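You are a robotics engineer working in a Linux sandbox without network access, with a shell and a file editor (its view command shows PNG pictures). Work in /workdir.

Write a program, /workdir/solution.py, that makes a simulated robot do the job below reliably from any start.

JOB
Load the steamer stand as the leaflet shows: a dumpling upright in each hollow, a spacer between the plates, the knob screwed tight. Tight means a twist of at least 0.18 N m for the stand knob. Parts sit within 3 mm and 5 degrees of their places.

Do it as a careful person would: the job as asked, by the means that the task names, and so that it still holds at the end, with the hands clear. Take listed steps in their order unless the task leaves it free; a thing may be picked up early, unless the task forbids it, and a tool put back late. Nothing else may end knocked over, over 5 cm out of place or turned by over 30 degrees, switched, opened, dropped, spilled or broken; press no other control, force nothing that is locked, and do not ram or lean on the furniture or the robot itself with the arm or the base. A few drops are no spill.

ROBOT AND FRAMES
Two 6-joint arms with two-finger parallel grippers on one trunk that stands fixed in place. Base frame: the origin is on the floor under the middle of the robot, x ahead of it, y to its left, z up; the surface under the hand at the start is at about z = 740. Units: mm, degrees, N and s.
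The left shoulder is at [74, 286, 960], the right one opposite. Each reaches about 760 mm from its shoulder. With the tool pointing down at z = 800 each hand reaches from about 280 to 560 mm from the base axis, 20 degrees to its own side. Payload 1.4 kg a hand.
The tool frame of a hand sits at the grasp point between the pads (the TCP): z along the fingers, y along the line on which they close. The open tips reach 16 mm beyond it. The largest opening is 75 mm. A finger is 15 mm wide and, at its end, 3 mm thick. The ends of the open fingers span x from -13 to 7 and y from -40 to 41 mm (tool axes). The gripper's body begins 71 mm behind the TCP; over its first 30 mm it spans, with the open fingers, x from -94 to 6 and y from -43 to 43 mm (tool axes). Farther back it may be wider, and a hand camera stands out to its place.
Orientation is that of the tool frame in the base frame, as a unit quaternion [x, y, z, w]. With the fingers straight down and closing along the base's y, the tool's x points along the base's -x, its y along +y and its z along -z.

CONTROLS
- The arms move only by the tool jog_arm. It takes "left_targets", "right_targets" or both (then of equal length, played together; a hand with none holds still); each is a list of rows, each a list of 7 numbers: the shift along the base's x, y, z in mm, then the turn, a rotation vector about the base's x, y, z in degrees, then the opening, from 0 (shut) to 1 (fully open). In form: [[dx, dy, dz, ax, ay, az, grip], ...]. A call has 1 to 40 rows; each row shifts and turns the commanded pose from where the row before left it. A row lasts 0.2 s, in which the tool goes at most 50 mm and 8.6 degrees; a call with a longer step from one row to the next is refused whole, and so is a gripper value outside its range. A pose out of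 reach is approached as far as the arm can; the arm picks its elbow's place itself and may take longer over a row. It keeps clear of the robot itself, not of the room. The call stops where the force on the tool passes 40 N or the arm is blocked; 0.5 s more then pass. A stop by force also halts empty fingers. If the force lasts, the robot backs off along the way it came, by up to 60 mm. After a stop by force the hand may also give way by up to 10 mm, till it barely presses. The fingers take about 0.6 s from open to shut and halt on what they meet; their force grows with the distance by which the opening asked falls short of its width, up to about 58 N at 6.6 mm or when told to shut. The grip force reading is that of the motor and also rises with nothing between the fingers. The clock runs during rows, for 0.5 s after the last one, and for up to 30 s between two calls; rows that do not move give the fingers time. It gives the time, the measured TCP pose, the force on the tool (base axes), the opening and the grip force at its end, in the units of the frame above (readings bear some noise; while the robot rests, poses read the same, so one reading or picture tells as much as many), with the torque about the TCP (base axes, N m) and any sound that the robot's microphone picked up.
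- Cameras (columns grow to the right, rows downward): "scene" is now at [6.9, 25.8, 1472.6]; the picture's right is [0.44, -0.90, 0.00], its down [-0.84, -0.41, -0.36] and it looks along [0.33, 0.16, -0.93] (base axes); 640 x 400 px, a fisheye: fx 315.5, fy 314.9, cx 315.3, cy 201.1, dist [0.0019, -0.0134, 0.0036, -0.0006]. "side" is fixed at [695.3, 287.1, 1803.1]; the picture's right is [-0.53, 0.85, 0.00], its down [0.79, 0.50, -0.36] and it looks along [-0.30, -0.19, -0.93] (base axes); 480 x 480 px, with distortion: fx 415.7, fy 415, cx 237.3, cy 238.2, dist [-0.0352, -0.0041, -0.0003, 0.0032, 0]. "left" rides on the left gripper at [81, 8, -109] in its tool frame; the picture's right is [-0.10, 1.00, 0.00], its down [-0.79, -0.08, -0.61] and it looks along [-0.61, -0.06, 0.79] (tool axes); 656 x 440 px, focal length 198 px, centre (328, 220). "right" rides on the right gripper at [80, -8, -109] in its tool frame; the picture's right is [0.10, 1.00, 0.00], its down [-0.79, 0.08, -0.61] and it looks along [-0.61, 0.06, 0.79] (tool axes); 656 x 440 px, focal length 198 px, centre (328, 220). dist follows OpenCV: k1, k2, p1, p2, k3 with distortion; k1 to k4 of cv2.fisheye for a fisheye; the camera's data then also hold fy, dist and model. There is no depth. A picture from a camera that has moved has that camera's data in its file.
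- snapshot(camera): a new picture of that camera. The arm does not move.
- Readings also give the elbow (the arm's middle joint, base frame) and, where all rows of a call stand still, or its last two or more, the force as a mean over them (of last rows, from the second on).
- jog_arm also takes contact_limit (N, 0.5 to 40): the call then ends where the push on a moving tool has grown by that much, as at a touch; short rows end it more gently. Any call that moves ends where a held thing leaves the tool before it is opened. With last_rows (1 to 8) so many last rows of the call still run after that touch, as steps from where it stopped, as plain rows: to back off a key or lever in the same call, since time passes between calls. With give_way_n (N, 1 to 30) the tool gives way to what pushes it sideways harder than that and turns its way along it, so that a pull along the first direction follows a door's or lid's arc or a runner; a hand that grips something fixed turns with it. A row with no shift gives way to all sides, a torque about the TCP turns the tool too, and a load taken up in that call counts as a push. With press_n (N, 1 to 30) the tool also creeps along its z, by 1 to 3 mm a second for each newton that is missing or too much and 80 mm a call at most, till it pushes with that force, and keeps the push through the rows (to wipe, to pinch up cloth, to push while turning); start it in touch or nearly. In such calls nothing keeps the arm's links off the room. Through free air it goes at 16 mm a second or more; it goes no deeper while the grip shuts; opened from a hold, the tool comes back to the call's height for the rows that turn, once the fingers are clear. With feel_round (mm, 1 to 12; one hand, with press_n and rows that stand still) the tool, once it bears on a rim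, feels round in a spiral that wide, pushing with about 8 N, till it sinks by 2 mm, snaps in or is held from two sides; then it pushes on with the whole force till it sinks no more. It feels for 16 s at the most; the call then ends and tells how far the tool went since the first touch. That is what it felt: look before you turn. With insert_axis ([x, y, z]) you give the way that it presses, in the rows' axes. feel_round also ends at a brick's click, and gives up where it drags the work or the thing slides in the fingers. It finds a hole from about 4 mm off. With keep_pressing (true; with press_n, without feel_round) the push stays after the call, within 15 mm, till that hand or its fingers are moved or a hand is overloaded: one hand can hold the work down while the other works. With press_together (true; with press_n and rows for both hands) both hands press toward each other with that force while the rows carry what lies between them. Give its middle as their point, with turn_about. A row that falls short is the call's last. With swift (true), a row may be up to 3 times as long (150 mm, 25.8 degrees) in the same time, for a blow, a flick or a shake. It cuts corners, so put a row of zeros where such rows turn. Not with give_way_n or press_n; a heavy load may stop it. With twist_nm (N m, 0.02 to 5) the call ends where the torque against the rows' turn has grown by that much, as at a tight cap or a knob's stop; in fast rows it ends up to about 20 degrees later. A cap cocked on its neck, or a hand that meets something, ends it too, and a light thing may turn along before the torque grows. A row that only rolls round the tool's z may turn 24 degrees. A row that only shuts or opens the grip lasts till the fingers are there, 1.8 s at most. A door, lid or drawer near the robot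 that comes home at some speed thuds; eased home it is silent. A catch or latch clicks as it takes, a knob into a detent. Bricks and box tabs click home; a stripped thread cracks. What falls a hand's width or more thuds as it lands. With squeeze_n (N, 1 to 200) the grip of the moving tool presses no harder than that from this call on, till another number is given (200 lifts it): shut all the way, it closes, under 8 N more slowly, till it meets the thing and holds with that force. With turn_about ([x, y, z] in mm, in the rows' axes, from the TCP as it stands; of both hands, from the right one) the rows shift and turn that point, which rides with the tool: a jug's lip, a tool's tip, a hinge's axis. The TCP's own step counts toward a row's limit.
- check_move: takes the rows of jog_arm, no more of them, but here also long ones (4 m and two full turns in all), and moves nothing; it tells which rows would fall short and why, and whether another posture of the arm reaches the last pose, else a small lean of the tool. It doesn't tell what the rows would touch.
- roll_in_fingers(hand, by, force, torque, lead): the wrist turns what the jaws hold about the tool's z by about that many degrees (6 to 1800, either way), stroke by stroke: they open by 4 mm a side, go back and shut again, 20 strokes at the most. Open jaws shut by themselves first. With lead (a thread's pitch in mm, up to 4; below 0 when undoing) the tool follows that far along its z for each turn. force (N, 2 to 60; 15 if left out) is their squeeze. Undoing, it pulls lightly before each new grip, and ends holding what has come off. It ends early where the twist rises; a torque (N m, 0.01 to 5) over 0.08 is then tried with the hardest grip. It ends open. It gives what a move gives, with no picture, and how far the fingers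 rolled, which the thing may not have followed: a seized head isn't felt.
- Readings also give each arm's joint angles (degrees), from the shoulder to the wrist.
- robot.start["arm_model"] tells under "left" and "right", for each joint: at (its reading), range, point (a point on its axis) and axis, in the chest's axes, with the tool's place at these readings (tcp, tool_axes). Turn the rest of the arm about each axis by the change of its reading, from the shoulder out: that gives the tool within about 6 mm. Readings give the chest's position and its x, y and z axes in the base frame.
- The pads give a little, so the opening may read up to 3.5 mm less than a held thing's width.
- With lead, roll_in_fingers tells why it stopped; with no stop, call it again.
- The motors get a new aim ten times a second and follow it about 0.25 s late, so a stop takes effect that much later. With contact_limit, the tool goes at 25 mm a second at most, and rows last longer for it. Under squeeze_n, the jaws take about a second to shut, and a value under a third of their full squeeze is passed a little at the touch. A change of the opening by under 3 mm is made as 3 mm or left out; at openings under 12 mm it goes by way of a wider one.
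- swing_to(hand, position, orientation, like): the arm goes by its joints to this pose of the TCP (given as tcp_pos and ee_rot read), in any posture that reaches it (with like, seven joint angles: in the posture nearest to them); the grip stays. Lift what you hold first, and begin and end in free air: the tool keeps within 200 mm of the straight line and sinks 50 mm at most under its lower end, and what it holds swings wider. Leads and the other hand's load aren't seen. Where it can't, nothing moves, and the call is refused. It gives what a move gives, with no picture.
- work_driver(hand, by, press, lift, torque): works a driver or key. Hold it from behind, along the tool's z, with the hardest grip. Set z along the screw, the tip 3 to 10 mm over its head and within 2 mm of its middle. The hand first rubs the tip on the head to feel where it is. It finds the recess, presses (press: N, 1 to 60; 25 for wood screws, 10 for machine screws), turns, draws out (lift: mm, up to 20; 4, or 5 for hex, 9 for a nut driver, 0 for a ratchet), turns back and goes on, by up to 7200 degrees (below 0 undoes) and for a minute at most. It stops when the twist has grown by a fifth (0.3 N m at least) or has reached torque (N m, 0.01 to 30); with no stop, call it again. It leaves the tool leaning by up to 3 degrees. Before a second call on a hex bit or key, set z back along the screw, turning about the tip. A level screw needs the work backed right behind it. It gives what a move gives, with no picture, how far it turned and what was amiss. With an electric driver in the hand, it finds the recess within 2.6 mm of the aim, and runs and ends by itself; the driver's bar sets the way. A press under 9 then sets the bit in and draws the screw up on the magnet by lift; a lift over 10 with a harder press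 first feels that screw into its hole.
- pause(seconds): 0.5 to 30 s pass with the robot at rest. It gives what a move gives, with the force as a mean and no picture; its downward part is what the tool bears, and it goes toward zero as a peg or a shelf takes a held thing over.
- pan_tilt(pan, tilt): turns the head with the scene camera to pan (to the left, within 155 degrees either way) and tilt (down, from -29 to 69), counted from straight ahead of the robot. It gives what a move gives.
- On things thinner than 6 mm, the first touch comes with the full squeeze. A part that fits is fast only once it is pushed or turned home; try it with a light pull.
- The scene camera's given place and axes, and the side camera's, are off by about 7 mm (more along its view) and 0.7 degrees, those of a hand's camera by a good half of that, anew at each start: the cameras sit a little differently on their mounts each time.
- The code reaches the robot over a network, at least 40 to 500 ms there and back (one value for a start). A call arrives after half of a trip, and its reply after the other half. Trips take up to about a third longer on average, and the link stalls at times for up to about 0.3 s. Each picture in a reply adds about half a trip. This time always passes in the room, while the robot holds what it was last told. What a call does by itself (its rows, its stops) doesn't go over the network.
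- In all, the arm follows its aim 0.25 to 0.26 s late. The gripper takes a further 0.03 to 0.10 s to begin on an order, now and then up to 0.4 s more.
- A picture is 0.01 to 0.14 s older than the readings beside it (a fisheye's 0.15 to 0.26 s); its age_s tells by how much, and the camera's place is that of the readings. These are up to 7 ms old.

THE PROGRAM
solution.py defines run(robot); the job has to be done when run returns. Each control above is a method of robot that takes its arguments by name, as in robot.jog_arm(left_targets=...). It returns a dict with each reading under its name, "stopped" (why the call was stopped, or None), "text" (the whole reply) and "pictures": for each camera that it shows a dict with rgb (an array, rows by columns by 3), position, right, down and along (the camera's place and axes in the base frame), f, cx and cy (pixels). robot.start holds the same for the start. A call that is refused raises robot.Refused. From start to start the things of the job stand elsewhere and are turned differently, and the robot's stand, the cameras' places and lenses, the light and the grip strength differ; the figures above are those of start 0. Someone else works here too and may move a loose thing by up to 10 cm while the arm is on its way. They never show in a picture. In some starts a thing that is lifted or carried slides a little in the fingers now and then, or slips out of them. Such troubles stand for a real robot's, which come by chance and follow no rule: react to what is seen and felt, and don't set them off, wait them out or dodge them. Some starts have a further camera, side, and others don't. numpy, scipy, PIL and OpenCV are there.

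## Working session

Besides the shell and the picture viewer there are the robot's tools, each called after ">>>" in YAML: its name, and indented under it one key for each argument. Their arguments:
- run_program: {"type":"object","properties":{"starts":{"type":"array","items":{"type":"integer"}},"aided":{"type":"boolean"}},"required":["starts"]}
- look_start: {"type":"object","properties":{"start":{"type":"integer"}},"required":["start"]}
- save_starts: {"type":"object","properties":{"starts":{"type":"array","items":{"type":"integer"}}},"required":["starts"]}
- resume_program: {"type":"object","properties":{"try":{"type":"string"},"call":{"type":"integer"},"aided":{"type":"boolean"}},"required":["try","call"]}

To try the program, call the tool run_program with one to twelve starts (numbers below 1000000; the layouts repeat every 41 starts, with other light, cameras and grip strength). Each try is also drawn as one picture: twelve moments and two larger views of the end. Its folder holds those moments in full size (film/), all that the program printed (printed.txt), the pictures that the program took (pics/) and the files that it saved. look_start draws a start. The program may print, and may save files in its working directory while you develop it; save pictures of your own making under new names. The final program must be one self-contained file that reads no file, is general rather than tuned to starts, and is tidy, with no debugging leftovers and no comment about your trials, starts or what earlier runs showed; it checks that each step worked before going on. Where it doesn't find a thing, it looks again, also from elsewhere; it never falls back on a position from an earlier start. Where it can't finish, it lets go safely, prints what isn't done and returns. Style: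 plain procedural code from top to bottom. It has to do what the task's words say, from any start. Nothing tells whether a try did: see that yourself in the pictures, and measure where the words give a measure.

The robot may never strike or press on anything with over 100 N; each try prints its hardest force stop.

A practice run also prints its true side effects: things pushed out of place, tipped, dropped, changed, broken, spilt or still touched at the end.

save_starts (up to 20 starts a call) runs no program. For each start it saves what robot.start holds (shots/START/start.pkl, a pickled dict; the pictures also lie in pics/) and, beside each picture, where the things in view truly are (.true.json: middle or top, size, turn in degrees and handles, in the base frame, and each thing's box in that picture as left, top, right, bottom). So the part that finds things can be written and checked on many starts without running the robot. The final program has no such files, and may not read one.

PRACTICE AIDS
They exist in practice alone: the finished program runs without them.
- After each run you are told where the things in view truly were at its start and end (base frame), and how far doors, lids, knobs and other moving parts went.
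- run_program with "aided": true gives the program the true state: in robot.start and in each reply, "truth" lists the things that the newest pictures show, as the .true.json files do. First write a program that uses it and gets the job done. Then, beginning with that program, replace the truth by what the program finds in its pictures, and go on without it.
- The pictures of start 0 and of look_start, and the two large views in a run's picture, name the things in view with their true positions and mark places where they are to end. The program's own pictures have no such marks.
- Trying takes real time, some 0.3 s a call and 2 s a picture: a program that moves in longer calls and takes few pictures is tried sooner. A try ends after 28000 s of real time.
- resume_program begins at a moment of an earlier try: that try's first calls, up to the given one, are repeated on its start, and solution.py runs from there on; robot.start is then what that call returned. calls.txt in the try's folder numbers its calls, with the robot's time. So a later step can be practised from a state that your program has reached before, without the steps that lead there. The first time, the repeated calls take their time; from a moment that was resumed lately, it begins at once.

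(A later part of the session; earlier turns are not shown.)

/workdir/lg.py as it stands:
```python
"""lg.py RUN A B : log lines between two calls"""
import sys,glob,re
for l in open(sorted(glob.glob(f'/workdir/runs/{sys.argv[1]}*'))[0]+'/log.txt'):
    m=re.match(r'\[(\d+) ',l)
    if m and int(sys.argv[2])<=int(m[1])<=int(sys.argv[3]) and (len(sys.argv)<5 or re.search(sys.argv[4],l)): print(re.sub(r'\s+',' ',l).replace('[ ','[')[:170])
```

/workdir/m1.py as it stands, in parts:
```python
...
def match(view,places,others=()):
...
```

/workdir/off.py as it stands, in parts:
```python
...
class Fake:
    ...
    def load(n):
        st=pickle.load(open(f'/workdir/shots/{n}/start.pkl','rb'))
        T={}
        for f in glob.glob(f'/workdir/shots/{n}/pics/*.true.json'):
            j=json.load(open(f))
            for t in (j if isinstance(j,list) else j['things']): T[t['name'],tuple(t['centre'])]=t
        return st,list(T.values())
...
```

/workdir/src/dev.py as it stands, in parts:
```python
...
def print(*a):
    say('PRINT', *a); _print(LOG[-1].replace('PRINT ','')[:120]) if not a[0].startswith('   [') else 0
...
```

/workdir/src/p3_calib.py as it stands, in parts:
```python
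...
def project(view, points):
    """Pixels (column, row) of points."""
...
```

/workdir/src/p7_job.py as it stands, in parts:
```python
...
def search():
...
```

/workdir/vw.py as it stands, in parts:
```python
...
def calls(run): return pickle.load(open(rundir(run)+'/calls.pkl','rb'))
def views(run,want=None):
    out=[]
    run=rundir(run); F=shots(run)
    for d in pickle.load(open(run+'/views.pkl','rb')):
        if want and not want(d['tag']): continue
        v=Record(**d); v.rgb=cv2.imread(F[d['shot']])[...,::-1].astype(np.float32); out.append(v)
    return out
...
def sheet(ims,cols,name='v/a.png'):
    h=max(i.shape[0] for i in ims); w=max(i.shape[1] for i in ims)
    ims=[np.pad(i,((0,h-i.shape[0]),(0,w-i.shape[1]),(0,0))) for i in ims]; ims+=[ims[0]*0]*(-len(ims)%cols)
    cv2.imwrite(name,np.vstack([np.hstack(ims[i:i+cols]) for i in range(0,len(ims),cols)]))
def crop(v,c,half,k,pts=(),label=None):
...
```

View /workdir/runs/029_start3/film.png

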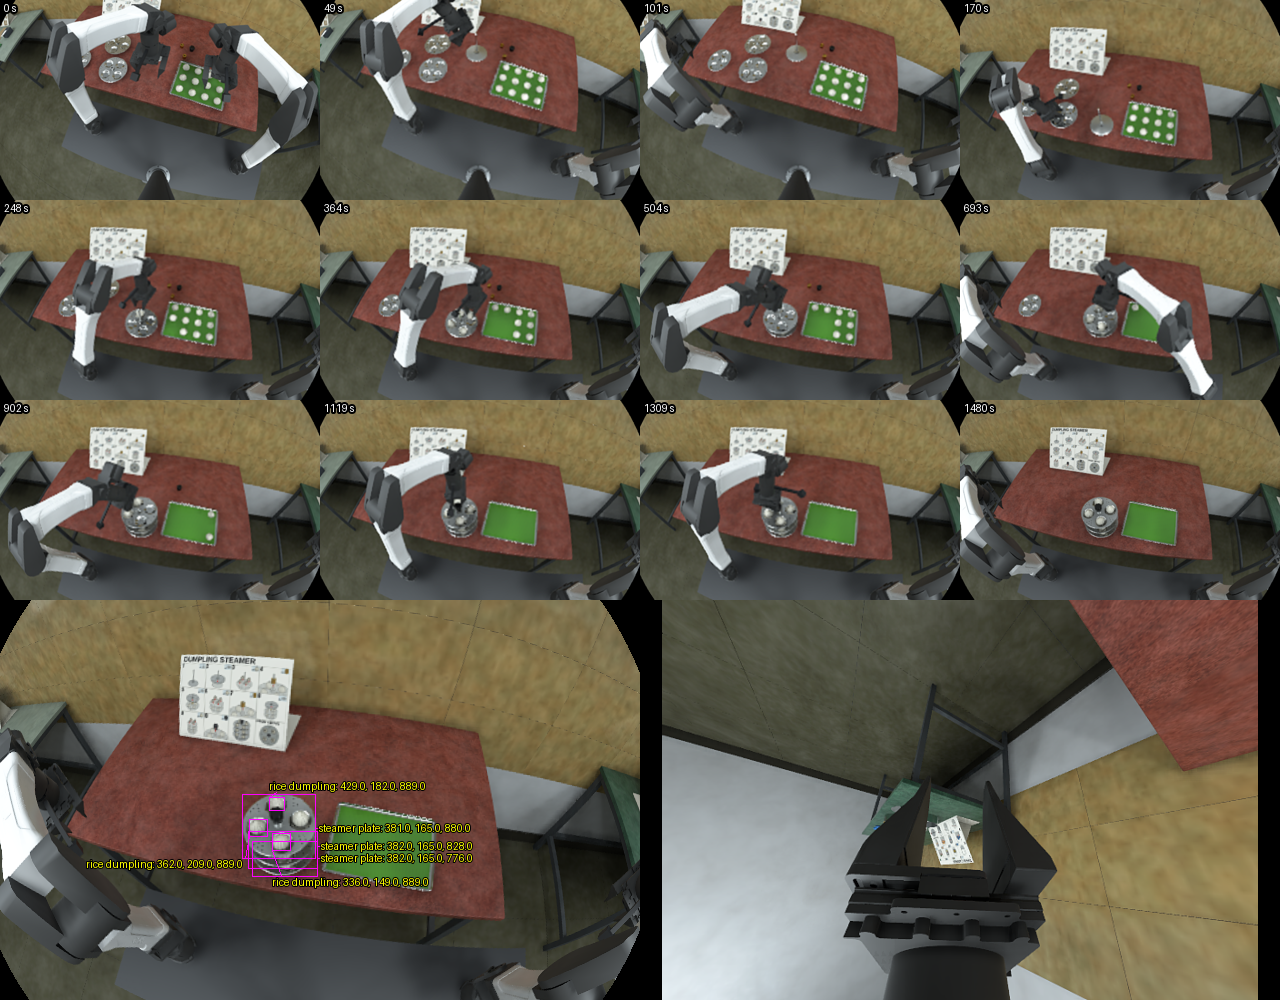

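```bash
cd /workdir && cat > nz4.py <<'E'
"""nz4.py RUNS : true offsets (radial, tangential; along, across) of nested dumplings, with the measurements"""
import sys,pickle,glob,re,numpy as np
np.set_printoptions(precision=2,suppress=True,linewidth=200)
vec=lambda s:np.array(s.split(),float)
def cases(names):
  for run in sorted(sum([glob.glob(f'/workdir/runs/{a}*') for a in names if a[0]!='-'],[])):
    try: C=pickle.load(open(run+'/calls.pkl','rb')); L=open(run+'/log.txt').read().split('\n'); VW={d['call']:d for d in pickle.load(open(run+'/views.pkl','rb'))}
    except Exception: continue
    tilt=None; sp=None; down=None; hand=[]; w=0
    for l in L:
        m=re.search(r'FETCH dumpling \[.*?\] (\w+) tilt (\S+)',l)
        if m: arm,tilt=m[1],float(m[2]); hand=[]
        m=re.search(r'\] down \[(.*?)\]',l)
        if m: down=vec(m[1])
        m=re.search(r'spot dumpling (\w+) .* (\d\.\d\d) (\d\.\d\d) (-?\d\.\d\d) doubt (\S+)',l)
        if m: sp=m.groups()
        m=re.search(r'in hand dumpling (\w+) \[(.*?)\].*\] (\d+\.\d) (\d+\.\d) T',l)
        if m: w=float(m[3]); hand.append(vec(m[2]))
        m=re.match(r'\[(\d+) \d+s\] NESTED \[(.*?)\] T \[(.*?)\]',l)
        if not m or int(m[1])>=len(C) or C[int(m[1])][0]!='snapshot' or int(m[1]) not in VW: continue
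        T=C[int(m[1])][2].get('truth') or []; P=[t for t in T if 'plate' in t['name'] and t['centre'][2]>770]; D=[t for t in T if 'dumpling' in t['name']]
        if not P or not D: continue
        p=max(P,key=lambda t:t['centre'][2]); tool=VW[int(m[1])]['tool']
        D=[d for d in D if d['centre'][2]>p['centre'][2]]
        if not D: continue
        d=min(D,key=lambda d:np.linalg.norm(np.array(d['centre'][:2])-tool[0][:2]))
        r=np.array(d['centre'][:2])-p['centre'][:2]; a=np.degrees(np.arctan2(r[1],r[0])); y=p.get('yaw') or 0
        k=y+45*np.round((a-y)/45); e=np.array([np.cos(np.radians(k)),np.sin(np.radians(k))]); off=r-50*e
        ac=tool[1][:2,1]/np.linalg.norm(tool[1][:2,1]); R=np.array([[ac[1],-ac[0]],ac])
        yield dict(run=run.split('/')[-1],call=int(m[1]),arm=arm,tilt=tilt,w=w,off=off,rt=np.array([off@e,off@[-e[1],e[0]]]),R=R,meas=vec(m[2])[:2],down=down,hand=hand,score=float(sp[3]),doubt=float(sp[4]),dz=d['centre'][2]-p['centre'][2],lean=d.get('tilt'),k=(k-y)%90,ptilt=p.get('tilt'))
if __name__=='__main__':
    Z=[c for c in cases(sys.argv[1:]) if c['w']>28 and np.linalg.norm(c['off'])<8 and c['dz']==9]
    g=lambda k:np.array([c[k] for c in Z]); n=np.linalg.norm(g('off'),axis=1)
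    print(len(Z),'k',np.unique(g('k')),'radial/tang',g('rt').mean(0),g('rt').std(0),'hist',np.histogram(n,[0,1,1.5,2,2.5,3,3.5,4,9])[0])
    for t in np.unique(g('tilt')):
        B=[c for c in Z if c['tilt']==t]; A=np.array([np.r_[c['R']@c['off'],c['R']@c['meas'],c['R']@(c['off']-c['meas']),c['R']@c['down'][:2],c['R']@(c['off']+c['down'][:2])] for c in B])
        print('tilt',t,len(B),'true|meas|true-meas|down|true+down',A.mean(0),A.std(0))
    for r in np.unique(g('run')):
        B=[c for c in Z if c['run']==r]
        if len(B)>7: A=np.array([c['R']@c['off'] for c in B]); print(r,len(B),A.mean(0),A.std(0),end=' | ')
E
python nz4.py 029 032 035 036 037 038 039 040 2>&1 | tail -30
```

```text
273 k [45.] radial/tang [-0.04  0.01] [1.38 1.23] hist [54 61 54 58 36 10  0  0]
tilt -12.0 7 true|meas|true-meas|down|true+down [ 0.08 -0.06  0.03  0.2   0.05 -0.26 -0.05 -0.31  0.04 -0.37] [1.31 1.44 0.85 0.76 0.6  1.14 0.36 0.49 1.13 1.43]
tilt -0.0 173 true|meas|true-meas|down|true+down [ 0.14 -0.16 -0.17 -0.1   0.31 -0.06 -0.19  0.01 -0.05 -0.15] [1.38 1.08 1.16 0.89 1.19 0.83 0.62 0.58 1.3  0.96]
tilt 12.0 55 true|meas|true-meas|down|true+down [ 0.74  0.38 -0.43  0.34  1.17  0.04 -0.04 -0.07  0.7   0.31] [1.39 0.96 1.11 0.7  1.13 0.69 0.56 0.55 1.25 0.82]
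tilt 24.0 27 true|meas|true-meas|down|true+down [ 1.26 -0.05 -0.11  0.4   1.37 -0.45 -0.28 -0.03  0.98 -0.08] [1.28 1.06 1.08 1.02 1.64 0.95 0.59 0.61 1.24 1.16]
tilt 35.0 9 true|meas|true-meas|down|true+down [ 0.49  0.1   0.1   0.68  0.39 -0.58 -0.12 -0.02  0.37  0.08] [1.79 1.46 2.74 1.09 2.91 0.97 0.56 0.5  1.96 1.17]
tilt 45.0 2 true|meas|true-meas|down|true+down [-0.67  0.35  1.36  0.94 -2.03 -0.59  0.51 -0.32 -0.16  0.02] [1.37 0.52 0.43 0.06 0.93 0.46 0.13 0.43 1.5  0.96]
029_start10 10 [ 1.82 -0.03] [0.83 1.01] | 029_start11 10 [ 0.86 -0.67] [0.87 1.01] | 029_start12 12 [ 1.59 -0.03] [0.83 0.77] | 029_start13 11 [1.07 0.3 ] [1.07 0.8 ] | 029_start15 9 [1.18 0.42] [1.22 0.81] | 029_start16 10 [1.09 0.73] [1.5  0.62] | 029_start3 9 [ 0.9  -0.39] [1.2  0.89] | 029_start4 11 [1.61 0.1 ] [1.   0.74] | 029_start5 10 [ 0.45 -0.68] [1.64 0.66] | 029_start6 11 [1.61 0.21] [1.13 1.31] | 029_start7 11 [ 0.67 -0.54] [1.31 0.92] | 029_start8 10 [0.67 0.25] [1.29 0.77] | 035_start0 9 [-0.14 -0.27] [1.44 0.59] | 035_start20 8 [-0.64 -0.83] [1.08 1.04] | 036_start1 10 [-0.46  0.49] [0.83 1.16] | 036_start18 10 [ 0.04 -0.04] [1.13 0.85] | 036_start19 8 [-0.75 -0.84] [1.27 1.28] | 036_start21 8 [-0.99  0.92] [1.12 1.23] | 036_start22 11 [0.48 0.1 ] [1.29 1.08] | 040_start55 9 [-0.43 -0.27] [1.57 0.94] | 
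```

```bash
cd /workdir && sed -i "s/,ptilt=p.get('tilt'))/,ptilt=p.get('tilt'),yaw=d.get('yaw'),size=d['size'])/" nz4.py && python - <<'E' 2>&1 | tail -40
from nz4 import *
Z=[c for c in cases('035 036 037 038 039 040'.split()) if c['w']>28 and np.linalg.norm(c['off'])<8]
print(len(Z),[(c['run'][4:],c['call'],c['off'].round(1).tolist(),c['dz'],c['lean'],c['ptilt']) for c in Z if c['dz']!=9 or c['lean']>1])
Z=[c for c in Z if c['dz']==9 and c['tilt']<=12]
rot=lambda a:np.array([[np.cos(a),-np.sin(a)],[np.sin(a),np.cos(a)]])
for name,f in (('true-meas',lambda c:c['off']-c['meas']),('true',lambda c:c['off']+c['down'][:2])):
    E=np.array([rot(-np.radians(c['yaw']))@f(c) for c in Z]); print(name,'body',E.mean(0),E.std(0),len(E))
    E=np.array([c['R']@f(c) for c in Z]); ry=np.array([np.radians(c['yaw'])-np.arctan2(c['R'][0,1],c['R'][0,0]) for c in Z])
    for k in (1,2,3,11): print(k,[(2*np.mean((E[:,j]-E[:,j].mean())*np.exp(1j*k*ry))).round(2) for j in (0,1)])
    runs=np.array([c['run']+c['arm'] for c in Z]); W_=np.array([e-E[runs==r].mean(0) for e,r in zip(E,runs)]); print('within run',W_.std(0)*np.sqrt(len(E)/(len(E)-len(set(runs)))),'all',E.std(0))
A=np.array([np.r_[c['R']@(c['off']+c['down'][:2]),c['R']@(c['off']-c['meas']),c['hand'][0],c['score']] for c in Z]); print(np.corrcoef(A.T))
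print(set(tuple(c['size']) for c in Z))
E
```

```text
167 [('start0', 483, [-1.0, -1.1], 8.0, 1, 1), ('start0', 940, [0.3, 0.0], 8.0, 2, 2), ('start2', 409, [-1.2, 0.3], 7.0, 3, 3), ('start20', 451, [-1.1, 0.0], 8.0, 2, 2), ('start20', 692, [0.1, 2.0], 8.0, 2, 2), ('start1', 428, [1.8, -1.4], 8.0, 2, 2), ('start1', 773, [0.8, -0.4], 8.0, 3, 3), ('start18', 816, [-0.1, 1.3], 7.0, 2, 2), ('start18', 954, [-0.0, 2.7], 6.0, 3, 3), ('start18', 999, [1.7, 1.4], 6.0, 4, 3), ('start18', 1047, [0.7, 1.4], 8.0, 1, 0), ('start19', 774, [3.3, 0.9], 10.0, 9, 0), ('start19', 1379, [-0.1, -2.3], 8.0, 1, 1), ('start59', 464, [-0.1, 0.3], 8.0, 3, 3), ('start60', 561, [-1.1, -0.3], 8.0, 2, 2), ('start62', 410, [0.1, -1.0], 6.0, 3, 3), ('start63', 437, [-2.2, 0.9], 7.0, 3, 3), ('start63', 486, [0.8, -2.1], 7.0, 3, 3)]
true-meas body [ 0.2  -0.24] [0.87 0.89] 132
1 [np.complex128(0.15+0.29j), np.complex128(-0.16+0.38j)]
2 [np.complex128(0.21+0.01j), np.complex128(0.16+0.06j)]
3 [np.complex128(0.08+0.09j), np.complex128(0.06-0.02j)]
11 [np.complex128(0.06+0.09j), np.complex128(0.01-0.09j)]
within run [0.81 0.86] all [0.92 0.89]
true body [ 0.11 -0.24] [1.08 1.14] 132
1 [np.complex128(0.36+0.26j), np.complex128(-0.1+0.29j)]
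2 [np.complex128(0.26+0.09j), np.complex128(0.14+0.12j)]
3 [np.complex128(-0.04+0.09j), np.complex128(0.12-0.05j)]
11 [np.complex128(-0.21+0.1j), np.complex128(-0.1+0.04j)]
within run [1.09 0.98] all [1.11 1.03]
[[ 1.    0.13  0.54  0.08 -0.37 -0.09  0.16]
 [ 0.13  1.    0.09  0.71  0.05 -0.35  0.23]
 [ 0.54  0.09  1.    0.12  0.05 -0.1   0.6 ]
 [ 0.08  0.71  0.12  1.    0.1  -0.13  0.23]
 [-0.37  0.05  0.05  0.1   1.    0.03 -0.01]
 [-0.09 -0.35 -0.1  -0.13  0.03  1.   -0.17]
 [ 0.16  0.23  0.6   0.23 -0.01 -0.17  1.  ]]
{(38.0, 36.0, 40.0)}
```

```bash
cd /workdir && cat vw.py | cut -c1-220; python lg.py 040_start55 527 567 | cut -c1-200
```

```text
import pickle,glob,cv2,numpy as np,sys
exec(''.join(open(f).read() for f in sorted(glob.glob('/workdir/src/p*.py'))))
np.set_printoptions(precision=2,suppress=True,linewidth=170)
W.arms={'left':Record(side=1,foot=np.array([60,300,960.])),'right':Record(side=-1,foot=np.array([60,-300,960.]))}; W.tray=None
def rundir(run): return sorted(glob.glob(f'/workdir/runs/{run}*'))[0]
def shots(run):
    num=lambda f:int(f.split('/')[-1].split('_')[0]); F=sorted(glob.glob(run+'/pics/*.png'),key=num)
    n=sum(len(r.get('pictures') or {}) for k,_,r in pickle.load(open(run+'/calls.pkl','rb'))[1:] if r!='refused')
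    return F[len(F)-n:]
def calls(run): return pickle.load(open(rundir(run)+'/calls.pkl','rb'))
def views(run,want=None):
    out=[]
    run=rundir(run); F=shots(run)
    for d in pickle.load(open(run+'/views.pkl','rb')):
        if want and not want(d['tag']): continue
        v=Record(**d); v.rgb=cv2.imread(F[d['shot']])[...,::-1].astype(np.float32); out.append(v)
    return out
def bgr(a,gamma=.8): return np.ascontiguousarray((255*(np.clip(np.nan_to_num(a),0,255)/255)**gamma).astype(np.uint8)[...,::-1])
def sheet(ims,cols,name='v/a.png'):
    h=max(i.shape[0] for i in ims); w=max(i.shape[1] for i in ims)
    ims=[np.pad(i,((0,h-i.shape[0]),(0,w-i.shape[1]),(0,0))) for i in ims]; ims+=[ims[0]*0]*(-len(ims)%cols)
    cv2.imwrite(name,np.vstack([np.hstack(ims[i:i+cols]) for i in range(0,len(ims),cols)]))
def crop(v,c,half,k,pts=(),label=None):
    c=np.round(c); t=(np.arange(2*half*k)+.5)/k-half
    s=-1 if v.camera!='scene' else 1
    px=np.dstack(np.meshgrid(c[0]+s*t,c[1]+s*t)).astype('f4')
    im=bgr(cv2.remap(v.rgb,px[...,0],px[...,1],cv2.INTER_CUBIC))
    for n,P in enumerate(pts):
        for p in np.reshape(P,(-1,2)):
            if np.isfinite(p).all(): cv2.circle(im,tuple(np.clip(np.round((s*(p-c)+half)*k-.5),-99,9999).astype(int).tolist()),1,[(0,255,0),(255,128,0),(0,255,255),(255,0,255)][n%4],-1)
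    cv2.putText(im,label if label is not None else f'{v.tag} {v.call}',(3,13),0,.45,(255,255,0))
    return im
def side(v,c,half,z0,z1,k,label=None,ticks=10):
    """picture resampled on the vertical plane through c facing the camera; k px per mm"""
    d=unit((np.array([c[0],c[1],0])-v.place)*[1,1,0]); r=np.array([d[1],-d[0],0])
    u,z=np.meshgrid(np.arange(-half*k,half*k+1)/k,z1-np.arange(0,(z1-z0)*k+1)/k)
    px=project(v,np.array([c[0],c[1],0])+u[...,None]*r+z[...,None]*UP).astype('f4')
    im=bgr(cv2.remap(v.rgb,px[...,0],px[...,1],cv2.INTER_CUBIC))
    for zz in range(int(np.ceil(z0/ticks)*ticks),int(z1)+1,ticks):
        y=int(round((z1-zz)*k)); cv2.line(im,(0,y),(8,y),(0,255,0)); cv2.putText(im,str(zz),(9,y+4),0,.35,(0,255,0))
    for uu in range(-int(half//5*5),int(half)+1,5):
        x=int(round((uu+half)*k)); cv2.line(im,(x,im.shape[0]-1),(x,im.shape[0]-(16 if uu==0 else 9 if uu%10==0 else 5)),(0,255,255))
    cv2.putText(im,label if label is not None else f'{v.tag} {v.call}',(40,13),0,.45,(255,255,0))
    return im
def top(v,c,half,k,label=None,pts=()):
    g=level_grid(c,half,1/k,c[2]); px=project(v,g).astype('f4')
    im=bgr(cv2.remap(v.rgb,px[...,0],px[...,1],cv2.INTER_CUBIC))
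    for n,P in enumerate(pts):
        for p in np.reshape(P,(-1,np.shape(P)[-1])):
            cv2.circle(im,(int(round((p[0]-c[0]+half)*k)),int(round((p[1]-c[1]+half)*k))),1,[(0,255,0),(255,128,0),(0,255,255),(255,0,255)][n%4],-1)
    cv2.putText(im,label if label is not None else f'{v.tag} {v.call}',(3,13),0,.45,(255,255,0))
    return im
def tri(obs):
    A=np.zeros((3,3));b=np.zeros(3)
    for v,px in obs:
        d=rays(v,px); M=np.eye(3)-np.outer(d,d); A+=M; b+=M@v.place
    p=np.linalg.solve(A,b); return p,[project(v,p)-px for v,px in obs]
def plot(pts,title='',w=260,h=300):
    """pts: (x,y,colour index,filled)"""
    im=np.full((h,w,3),255,np.uint8)
    if not len(pts): return im
    P=np.array(pts,float); lo,hi=P[:,:2].min(0),P[:,:2].max(0); pad=(hi-lo)*.06+1e-3; lo-=pad; hi+=pad
    f=lambda x,y:(int(34+(x-lo[0])/(hi[0]-lo[0])*(w-38)),int(h-16-(y-lo[1])/(hi[1]-lo[1])*(h-32)))
    for k in (0,1):
        st=min(s for s in (.01,.02,.05,.1,.2,.5,1,2,5,10,20,50,100,200,500) if (hi[k]-lo[k])/s<(5.5,9)[k])
        for t in np.arange(np.ceil(lo[k]/st)*st,hi[k],st):
            a,b=(f(t,lo[1]),f(t,hi[1])) if k==0 else (f(lo[0],t),f(hi[0],t)); cv2.line(im,a,b,(215,)*3)
            cv2.putText(im,'%g'%round(t,3),(a[0]-10,h-3) if k==0 else (0,a[1]+4),0,.35,(0,0,0))
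    for x,y,c,fill in P: cv2.circle(im,f(x,y),3 if fill else 2,[(0,0,255),(255,0,0),(0,150,0),(0,0,0),(200,0,200),(0,160,220)][int(c)%6],-1 if fill else 1)
    cv2.putText(im,title,(40,12),0,.45,(0,0,0)); return im

def show(v,things,half=60,k=3,label=None):
    P=[project(v,outline(v,t)[0]) for t in things]+[project(v,on_thing(t,STEAM_HOLES)) for t in things if t.kind=='plate']
    return crop(v,project(v,on_thing(things[0],HEIGHT[things[0].kind]/2*UP)),half,k,P,label)
[527 986s] stack [0.27 -0.01 -0.73] 0.1 21 doubt 0.58 T [0.5 0.9 0.7] tilt 0 
[527 986s] spot dumpling True (array([378.25, 211.09, 817. ]), array([-0.38, -0.89, 0. ]), 0) 0.74 0.44 0.60 doubt 0.58 T [1.8 -0.1 0. ] tilt 0 
[527 986s] NESTED [-0.38 -0.89 0. ] T [1.8 -0.1 0. ] tilt 0 
[527 986s] == stack 10 
[527 986s] FETCH dumpling [467.91 -174.64 744. ] right tilt 24 pick 20 cost 10.7 
[532 1001s] spot dumpling True (array([467.6 , -174.65, 744. ]), array([-0.31, -0.01, 0. ]), 0) 1.00 1.00 0.75 doubt 0.35 T [-0.6 -1.4 0. ] tilt 0 
[534 1005s] down [-0.95 0.69 -0.96] [-1.4 -0.7 1. ] 
[537 1008s] PRINT [537] stopped in row 1 (right hand): the held thing left the tool; the commanded pose is now the measured one 
[538 1008s] grip [1.68 1.41 0.04] 31.4 0.0 
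[538 1008s] PRINT Trying again: the dumpling has left the fingers. 
[538 1008s] == stack 10 
[542 1012s] found dumpling [469.04 -172.01 744. ] 0.0 T [-1. -4. 0.] tilt 0 
[546 1019s] spot dumpling True (array([465.62, -175.65, 744. ]), array([-3.42, -3.64, 0. ]), 0) 1.00 0.61 0.43 doubt 0.28 T [2.4 -0.4 0. ] tilt 0 
[546 1019s] FETCH dumpling [465.62 -175.65 744. ] right tilt 24 pick 20 cost 10.7 
[550 1025s] spot dumpling True (array([463.93, -176.8 , 744. ]), array([-1.7 , -1.15, 0. ]), 0) 1.00 0.43 0.47 doubt 0.29 T [4.1 0.8 0. ] tilt 0 
[552 1029s] down [0.13 -0.58 -1.25] [-2.4 0.2 0.4] 
[557 1034s] grip [1.57 -0.53 1.14] 24.2 6.4 
[557 1034s] pleats 0.50 
[557 1034s] in hand dumpling True [3.41 0.61] [0. 0. 0.] 24.2 6.4 T [3.3 0.3 -0. ] tilt 0 
[559 1036s] pleats 0.53 
[559 1036s] in hand dumpling True [0.16 -0.3 ] [0. 0. 0.] 24.2 6.5 T [0.2 -1. 0.1] tilt 0 
[561 1041s] pleats 0.71 
[561 1041s] in hand dumpling True [0.39 -0.27] [0. 0. 0.] 24.2 5.3 T [1.3 1. -0.1] tilt 0 
[561 1041s] stack [-0.17 0.9 -0.65] -0.1 18 doubt 0.68 T [0.7 -0. 0.7] tilt 0 
[563 1045s] down [1.13 -0.47 -0.27] [-2.4 -3.6 -0.3] 
[567 1049s] stack [0.31 0.35 -0.83] -0.1 24 doubt 0.93 T [0.4 -0.3 0.8] tilt 0 
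[567 1049s] spot dumpling True (array([348.66, 143.94, 817. ]), array([-3.97, -3.69, 0. ]), 0) 0.64 0.41 0.47 doubt 0.93 T [3.3 4.1 0. ] tilt 0 
[567 1049s] NESTED [-3.97 -3.69 0. ] T [3.3 4.1 0. ] tilt 0 
[567 1049s] PRINT Trying again: the dumpling does not sit right in its hollow. 
[567 1049s] == stack 10 
```

```bash
cd /workdir && python - <<'E' 2>&1 | tail
from vw import *
V={v.call:v for v in views('040_start55') if v.call in (532,538,542,546,550,557,559,567)}
ims=[]
for c,p in ((532,[467.6,-175.5,758]),(538,[467.6,-175.5,758]),(542,[467.6,-175.5,758]),(546,[467.6,-175.5,758]),(550,[467.6,-175.5,758]),(557,[467.6,-175.5,758]),(567,[352,148,830])):
    v=V[c]; ims.append(crop(v,project(v,np.array(p)),50,3))
sheet(ims,4)
E
```

```text
(no output)
```

View /workdir/v/a.png

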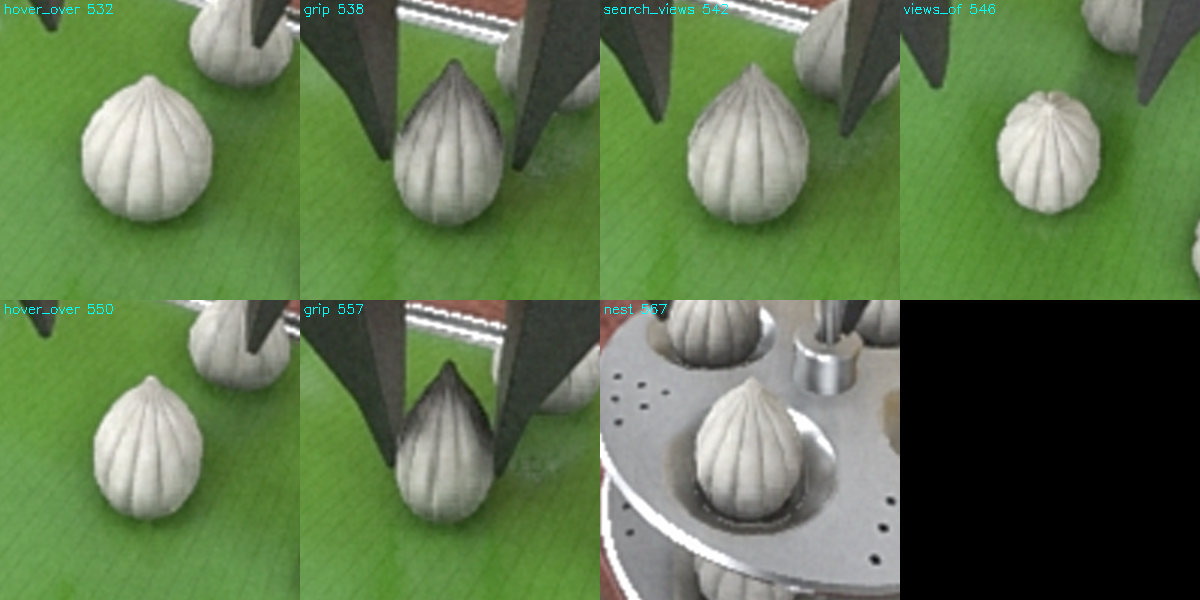

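```bash
cd /workdir && cat > gs.py <<'E'
"""gs.py RUNS : the soft grips, with the widths and forces of the calls that make them"""
import sys,pickle,glob,numpy as np
N=0;B=[]; first=[]
for run in sorted(sum([glob.glob(f'/workdir/runs/{a}*') for a in sys.argv[1:] if a[0]!='-'],[])):
    try: C=pickle.load(open(run+'/calls.pkl','rb'))
    except Exception: continue
    sq={'left':200,'right':200}; ask={'left':75,'right':75}; cur={}
    for n,(k,kw,r) in enumerate(C):
        if k!='jog_arm' or r=='refused': continue
        h='left' if 'left_targets' in kw else 'right'; R=np.array(kw[h+'_targets']); a=R[-1,6]*75; sq[h]=kw.get('squeeze_n',sq[h])
        if a==0 and ask[h]>35 and sq[h]<7: cur[h]=[n,ask[h],'sq' if 'squeeze_n' in kw else '']
        if h in cur:
            if a>35 or len(cur[h])>8:
                g=cur.pop(h); N+=1; first.append(g[3][2:4])
                if min(x[2] for x in g[3:])<28.3 or any(x[4] for x in g[3:]) or min(x[3] for x in g[4:] or [(0,0,0,9)])<.7: print(run[-11:],*g)
            else: cur[h].append((round(a,1),len(R),r[h+'_width'],r[h+'_finger_force'],'S' if r['stopped'] else ''))
        ask[h]=a
print(N); F=np.array(first); print(np.histogram(F[:,0],[20,28,29,30,30.5,31,31.5,32,32.5,33,34,36,50]))
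E
python gs.py 035 036 037 038 039 040 | sed "s/, ''//g; s/, / /g" | cut -c1-230; grep -l broken runs/0{35,36,40}*/printed.txt
```

```text
035_start22 233 50.0  (np.float64(0.0) 1 0.0 0.1) (np.float64(0.0) 1 0.0 0.0)
035_start22 309 50.0  (np.float64(0.0) 1 0.0 31.9) (np.float64(0.0) 1 0.0 31.2)
035_start22 338 50.0  (np.float64(0.0) 1 0.0 30.5) (np.float64(0.0) 1 0.0 30.7)
035_start22 372 50.0  (np.float64(0.0) 1 0.0 31.3) (np.float64(0.0) 1 0.0 31.4)
035_start22 431 50.0  (np.float64(0.0) 1 0.0 12.4) (np.float64(0.0) 1 0.0 12.1)
035_start22 485 50.0  (np.float64(0.0) 1 0.0 31.3) (np.float64(0.0) 1 0.0 30.9)
035_start22 526 50.0  (np.float64(0.0) 1 0.0 31.1) (np.float64(0.0) 1 0.0 31.3)
035_start22 572 50.0  (np.float64(0.0) 1 0.0 12.1) (np.float64(0.0) 1 0.0 12.0)
036_start14 360 50.0  (np.float64(0.0) 1 32.7 9.9) (np.float64(31.1) 1 31.3 5.1) (np.float64(31.1) 7 31.3 4.9) (np.float64(31.1) 20 31.3 4.3) (np.float64(31.1) 6 31.3 4.4 'S') (np.float64(31.1) 3 31.3 4.7 'S')
036_start19 160 50.0  (np.float64(0.0) 1 32.0 5.1) (np.float64(30.4) 1 31.6 3.7) (np.float64(30.4) 8 29.6 3.4 'S') (np.float64(30.4) 3 30.4 0.0) (np.float64(30.4) 11 30.4 0.1) (np.float64(30.4) 1 30.4 0.0)
036_start19 206 50.0  (np.float64(0.0) 1 26.9 12.4) (np.float64(26.5) 1 25.4 3.9) (np.float64(26.5) 7 25.4 3.4) (np.float64(26.5) 13 25.4 3.7) (np.float64(26.5) 6 25.4 3.5) (np.float64(26.5) 6 25.4 3.8)
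036_start19 400 50.0  (np.float64(0.0) 1 28.1 13.0) (np.float64(27.7) 1 26.5 8.5) (np.float64(27.7) 8 26.5 8.9) (np.float64(27.7) 27 26.5 8.8) (np.float64(27.7) 1 26.5 8.6)
/036_start2 598 50.0  (np.float64(0.0) 1 32.3 3.3) (np.float64(30.7) 1 32.3 3.2) (np.float64(30.7) 7 32.3 3.7) (np.float64(30.7) 24 30.7 0.0 'S') (np.float64(30.7) 1 30.7 0.0)
/036_start2 794 50.0  (np.float64(0.0) 1 32.6 2.4) (np.float64(31.0) 1 31.0 2.3 'S') (np.float64(31.0) 1 31.4 2.7)
036_start21 257 50.0  (np.float64(0.0) 1 32.0 7.1) (np.float64(30.4) 1 31.2 3.8) (np.float64(30.4) 7 31.2 4.1) (np.float64(30.4) 35 29.1 6.0 'S') (np.float64(30.4) 3 29.1 6.5) (np.float64(30.4) 25 29.1 6.3)
036_start22 163 50.0  (np.float64(0.0) 1 33.4 2.7) (np.float64(0.0) 1 27.7 3.3) (np.float64(27.3) 1 28.1 5.1) (np.float64(27.3) 7 28.1 5.3) (np.float64(27.3) 11 28.1 5.7) (np.float64(27.3) 6 28.1 5.2)
040_start55 536 50.0  (np.float64(0.0) 1 32.9 2.0) (np.float64(31.3) 1 31.4 0.0 'S') (np.float64(31.3) 1 31.4 0.0)
040_start55 554 50.0  (np.float64(0.0) 1 27.2 1.2) (np.float64(0.0) 1 24.2 5.7) (np.float64(23.8) 1 24.2 6.4) (np.float64(23.8) 7 24.2 6.5) (np.float64(23.8) 17 24.2 5.3) (np.float64(23.8) 6 24.2 6.2)
040_start55 651 50.0  (np.float64(0.0) 1 25.3 9.5) (np.float64(24.9) 1 24.5 5.2) (np.float64(24.9) 8 24.5 5.5) (np.float64(24.9) 17 24.5 5.2) (np.float64(24.9) 6 24.5 5.0) (np.float64(24.9) 6 24.5 5.3)
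040_start55 677 50.0  (np.float64(0.0) 1 27.2 2.3) (np.float64(26.8) 1 27.2 1.7) (np.float64(26.8) 8 27.2 1.8) (np.float64(26.8) 13 27.2 1.8) (np.float64(26.8) 5 27.2 2.1) (np.float64(26.8) 10 27.2 2.5)
040_start55 728 50.0  (np.float64(0.0) 1 25.4 5.6) (np.float64(25.0) 1 25.2 3.9) (np.float64(25.0) 8 25.2 4.6) (np.float64(25.0) 13 25.2 4.3) (np.float64(25.0) 7 25.2 4.0) (np.float64(25.0) 6 25.2 3.9)
040_start55 749 50.0  (np.float64(0.0) 1 25.0 8.0) (np.float64(24.6) 1 24.6 6.0) (np.float64(24.6) 8 24.6 6.1) (np.float64(24.6) 14 24.6 6.0) (np.float64(24.6) 6 24.6 5.8) (np.float64(24.6) 6 24.6 6.2)
040_start55 773 50.0  (np.float64(0.0) 1 24.6 14.6) (np.float64(24.2) 1 24.7 5.1) (np.float64(24.2) 8 24.7 5.6) (np.float64(24.2) 13 24.7 5.0) (np.float64(24.2) 5 24.7 5.0) (np.float64(24.2) 10 24.7 4.7)
040_start55 796 50.0  (np.float64(0.0) 1 25.1 8.8) (np.float64(24.7) 1 24.7 6.9) (np.float64(24.7) 8 24.7 6.3) (np.float64(24.7) 13 24.7 5.8) (np.float64(24.7) 6 24.7 6.3) (np.float64(24.7) 6 24.7 6.1)
040_start55 816 50.0  (np.float64(0.0) 1 28.2 1.5) (np.float64(0.0) 1 24.7 6.9) (np.float64(24.3) 1 24.7 6.5) (np.float64(24.3) 7 24.7 6.8) (np.float64(24.3) 13 24.7 7.0) (np.float64(24.3) 7 24.7 6.9)
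040_start55 860 50.0  (np.float64(0.0) 1 33.4 2.3) (np.float64(0.0) 1 28.3 15.0) (np.float64(27.9) 1 27.8 2.5) (np.float64(27.9) 8 27.8 2.6) (np.float64(27.9) 15 27.8 2.7) (np.float64(27.9) 6 27.8 2.4)
040_start55 933 50.0  (np.float64(0.0) 1 28.4 7.4) (np.float64(28.0) 1 27.4 2.6) (np.float64(28.0) 7 27.4 2.9) (np.float64(28.0) 32 27.4 2.5) (np.float64(28.0) 5 27.4 2.7) (np.float64(28.0) 8 27.4 2.8)
040_start55 958 50.0  (np.float64(0.0) 1 25.6 8.4) (np.float64(25.2) 1 25.1 6.3) (np.float64(25.2) 8 25.1 6.1) (np.float64(25.2) 28 25.1 6.4) (np.float64(25.2) 7 25.1 6.2) (np.float64(25.2) 7 25.1 6.5)
040_start58 555 50.0  (np.float64(0.0) 1 27.0 17.5) (np.float64(26.6) 1 25.5 9.7) (np.float64(26.6) 8 25.5 9.3) (np.float64(26.6) 40 25.5 9.3) (np.float64(26.6) 12 25.5 8.9) (np.float64(26.6) 5 25.5 9.2)
040_start63 446 50.0  (np.float64(0.0) 1 32.3 10.1) (np.float64(30.7) 1 30.8 3.0) (np.float64(30.7) 8 30.8 3.7) (np.float64(30.7) 18 30.8 3.5 'S') (np.float64(30.7) 3 30.8 3.2 'S') (np.float64(30.7) 1 30.8 3.2)
289
(array([10  3  2  1 11 30 41 66 43 44 30  0]) array([20.  28.  29.  30.  30.5 31.  31.5 32.  32.5 33.  34. ,
       36.  50. ]))
```

```bash
cd /workdir && for r in 026 027 028 030 031 033; do d=$(ls -d runs/${r}_* | head -1); echo "== $r: $(ls -d runs/${r}_* | sed 's/.*start//' | tr '\n' ' ')"; done; cat ex9.py; d=$(ls -d runs/030_* | head -1); sed -n '/^_run = run/,$p' $d/solution.py | head -70
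```

```text
== 026: 24 3 7 8 
== 027: 24 3 6 7 8 
== 028: 3 6 7 8 
== 030: 10 16 7 
== 031: 10 11 12 16 4 5 
== 033: 11 12 16 46 5 53 57 
def raw(arm,opening,rows=1,sq=None):
    arm.opening=opening; o={} if sq in (None,arm.squeeze) else {'squeeze_n':sq}; arm.squeeze=sq or arm.squeeze
    try: send(arm,[arm.aim]*rows,**o); return ''
    except Trouble: return '!'
def shut(arm,v):
    jaws(arm,0,3); w=arm.width; s=''
    if w<20: return 'empty'
    if v=='C': s+=raw(arm,w-.4,2)
    if v=='L': s+=raw(arm,0,2,1.5)
    return s+('(%.1f)'%w if abs(w-arm.width)>.6 and v!='L' else '')
VARIANTS=['P','L','C']
def tryit(f,*a):
    try: f(*a); return ''
    except NoWay: raise
    except Trouble: return '!'
def bob(arm,base,a):
    s=np.linspace(0,1,200); r=toward(bearing(base-arm.foot)+90)
    P=base+(52+8*np.sin(s*25.13))[:,None]*UP+(40*np.sin(s*25.13)**3)[:,None]*r
    follow(arm,through(arm,P,np.tile(a,(len(s),1,1))),.7)
def body(robot):
    wake(robot); calibrate(); survey(); rng=np.random.default_rng(int(abs(W.stand.place[0])*100)); k=rng.integers(6)
    for n,d in enumerate(sorted(loose('dumpling'),key=lambda d:length(d.place-W.arms['right'].foot))):
        v=VARIANTS[(n+k)%3]; best=(np.inf,)
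        for arm in sorted(W.arms.values(),key=lambda a:length(a.foot-d.place)):
            for tilt in [0,12,24,35]:
                load=ideal_load('dumpling',tilt); c=heading_costs(arm,load,d.place,65,12,obstacles(d))
                if c.min()<12 and not np.isfinite(best[0]): best=c.min(),arm,load,HEADINGS[np.argmin(c)],tilt
        if not np.isfinite(best[0]): continue
        _,arm,load,h,tilt=best; out=[]; N=0; W_=[]; W2=[]
        try:
            hover_over(arm,d,load,h); p,a=pose_for(load,d.place,h); come_down(arm,p,a,(2.5,2.2),load.place)
            for i in range(14):
                s=shut(arm,v); w,f=arm.width,arm.pinch; W_.append(w); event=False
                if w<28.5 or s: out.append('%d:first%.1f/%.1f%s'%(i,w,f,s))
                if w<27.5: jaws(arm,50); break
                now=tool_pose(arm)[0]; t=''; N+=1
                for j in range(3):
                    s=tryit(glide,arm,now+52*UP,a,.3) if j==0 else tryit(bob,arm,now,a) if j==1 else tryit(glide,arm,now+8*UP,a,.3); t+='>%s%.1f/%.1f'%(s,arm.width,arm.pinch)
                    event|=bool(abs(arm.width-w)>.6 or abs(arm.pinch-f)>1.7 or s)
                    if arm.width<20 or (s and arm.pinch<.6): break
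                if event:
                    view=look(arm); held=new_thing('dumpling',d.place+tool_pose(arm)[0]-now)
                    out.append('%d:%.1f/%.1f%s %s'%(i,w,f,t,vs_truth(held)))
                if j==2: tryit(glide,arm,now+(3 if event else .5)*UP,a,.3)
                jaws(arm,50)
                if event or i%3==2:
                    lift_clear(arm)
                    if not spot(look(arm),d) or lean_of(d)>20: break
                    p,a=pose_for(load,d.place,h); come_down(arm,p,a,(2.5,2.2),load.place)
            lift_clear(arm)
        except Trouble as e:
            out.append('TROUBLE %s'%(str(e)[-40:]))
            with suppress(Trouble): clear_hands()
        say('G',v,tilt,N,d.place[:2].round(0),'w %.1f %.1f'%(np.median(W_[:3] or [0]),(W_ or [0])[-1]),' | '.join(out))
    robot.pan_tilt(pan=150,tilt=-25); robot.snapshot(camera='scene')
_run = run
def raw(arm,opening,rows=1,sq=None):
    arm.opening=opening; o={} if sq in (None,arm.squeeze) else {'squeeze_n':sq}; arm.squeeze=sq or arm.squeeze
    try: send(arm,[arm.aim]*rows,**o); return ''
    except Trouble: return '!'
def shut(arm,v):
    s=''
    if v=='step':
        send(arm,[np.clip(arm.q+trailing(arm,arm.q,0),arm.low+.3,arm.high-.3)])
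        for w in (41,37.6,34.5,31.4): s+=raw(arm,w,1,200)
        arm.shut=True; return s
    jaws(arm,0,3); w=arm.width
    if v=='ask': s+=raw(arm,w-.4,2)
    if v=='sq2': s+=raw(arm,0,2,1.8)
    if v=='ask200': s+=raw(arm,w-.4,2,200)
    return s+('(%.1f)'%w if abs(w-arm.width)>.6 else '')
VARIANTS=['step','ask','sq2','ask200']
def body(robot):
    wake(robot); calibrate(); survey(); rng=np.random.default_rng(int(abs(W.stand.place[0])*100)); k=rng.integers(6)
    for n,d in enumerate(sorted(loose('dumpling'),key=lambda d:length(d.place-W.arms['right'].foot))):
        v=VARIANTS[(n+k)%4]; best=(np.inf,)
        for arm in sorted(W.arms.values(),key=lambda a:length(a.foot-d.place)):
            for tilt in ([0,12,24,35,45] if n<7 else [24,35,12]):
                load=ideal_load('dumpling',tilt); c=heading_costs(arm,load,d.place,HOVER,12,obstacles(d))
                if c.min()<12 and not np.isfinite(best[0]): best=c.min(),arm,load,HEADINGS[np.argmin(c)],tilt
        if not np.isfinite(best[0]): continue
        _,arm,load,h,tilt=best; out=[]
        try:
            hover_over(arm,d,load,h); p,a=pose_for(load,d.place,h); come_down(arm,p,a,(2.5,2.2),load.place)
            for i in range(12):
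                s=shut(arm,v); w,f=arm.width,arm.pinch; t='%.1f/%.1f%s'%(w,f,s); out.append(t)
                if w>26:
                    now=tool_pose(arm)[0]; glide(arm,now+25*UP,a,.5); w2=arm.width; glide(arm,now+.5*UP,a,.3)
                    if abs(arm.width-w)>.6 or abs(w2-w)>.6 or abs(arm.pinch-f)>1.5: out[-1]+='>%.1f>%.1f/%.1f'%(w2,arm.width,arm.pinch)
                bad=arm.width<26
                jaws(arm,50)
                if bad: break
                if i%4==3 and i<11: lift_clear(arm); spot(look(arm),d); p,a=pose_for(load,d.place,h); come_down(arm,p,a,(2.5,2.2),load.place)
                else: glide(arm,p+(-1)**i*rng.uniform(0,2.0)*a[:,1]+rng.uniform(-1,1.5)*UP,a,.3)
            lift_clear(arm)
        except Trouble as e:
            out.append('TROUBLE %.1f/%.1f %s'%(arm.width,arm.pinch,str(e)[-80:-45]))
            with suppress(Trouble): clear_hands()
        say('G',v,arm.name[0],tilt,' '.join(out))

def run(robot): dev_run(robot, body)
```

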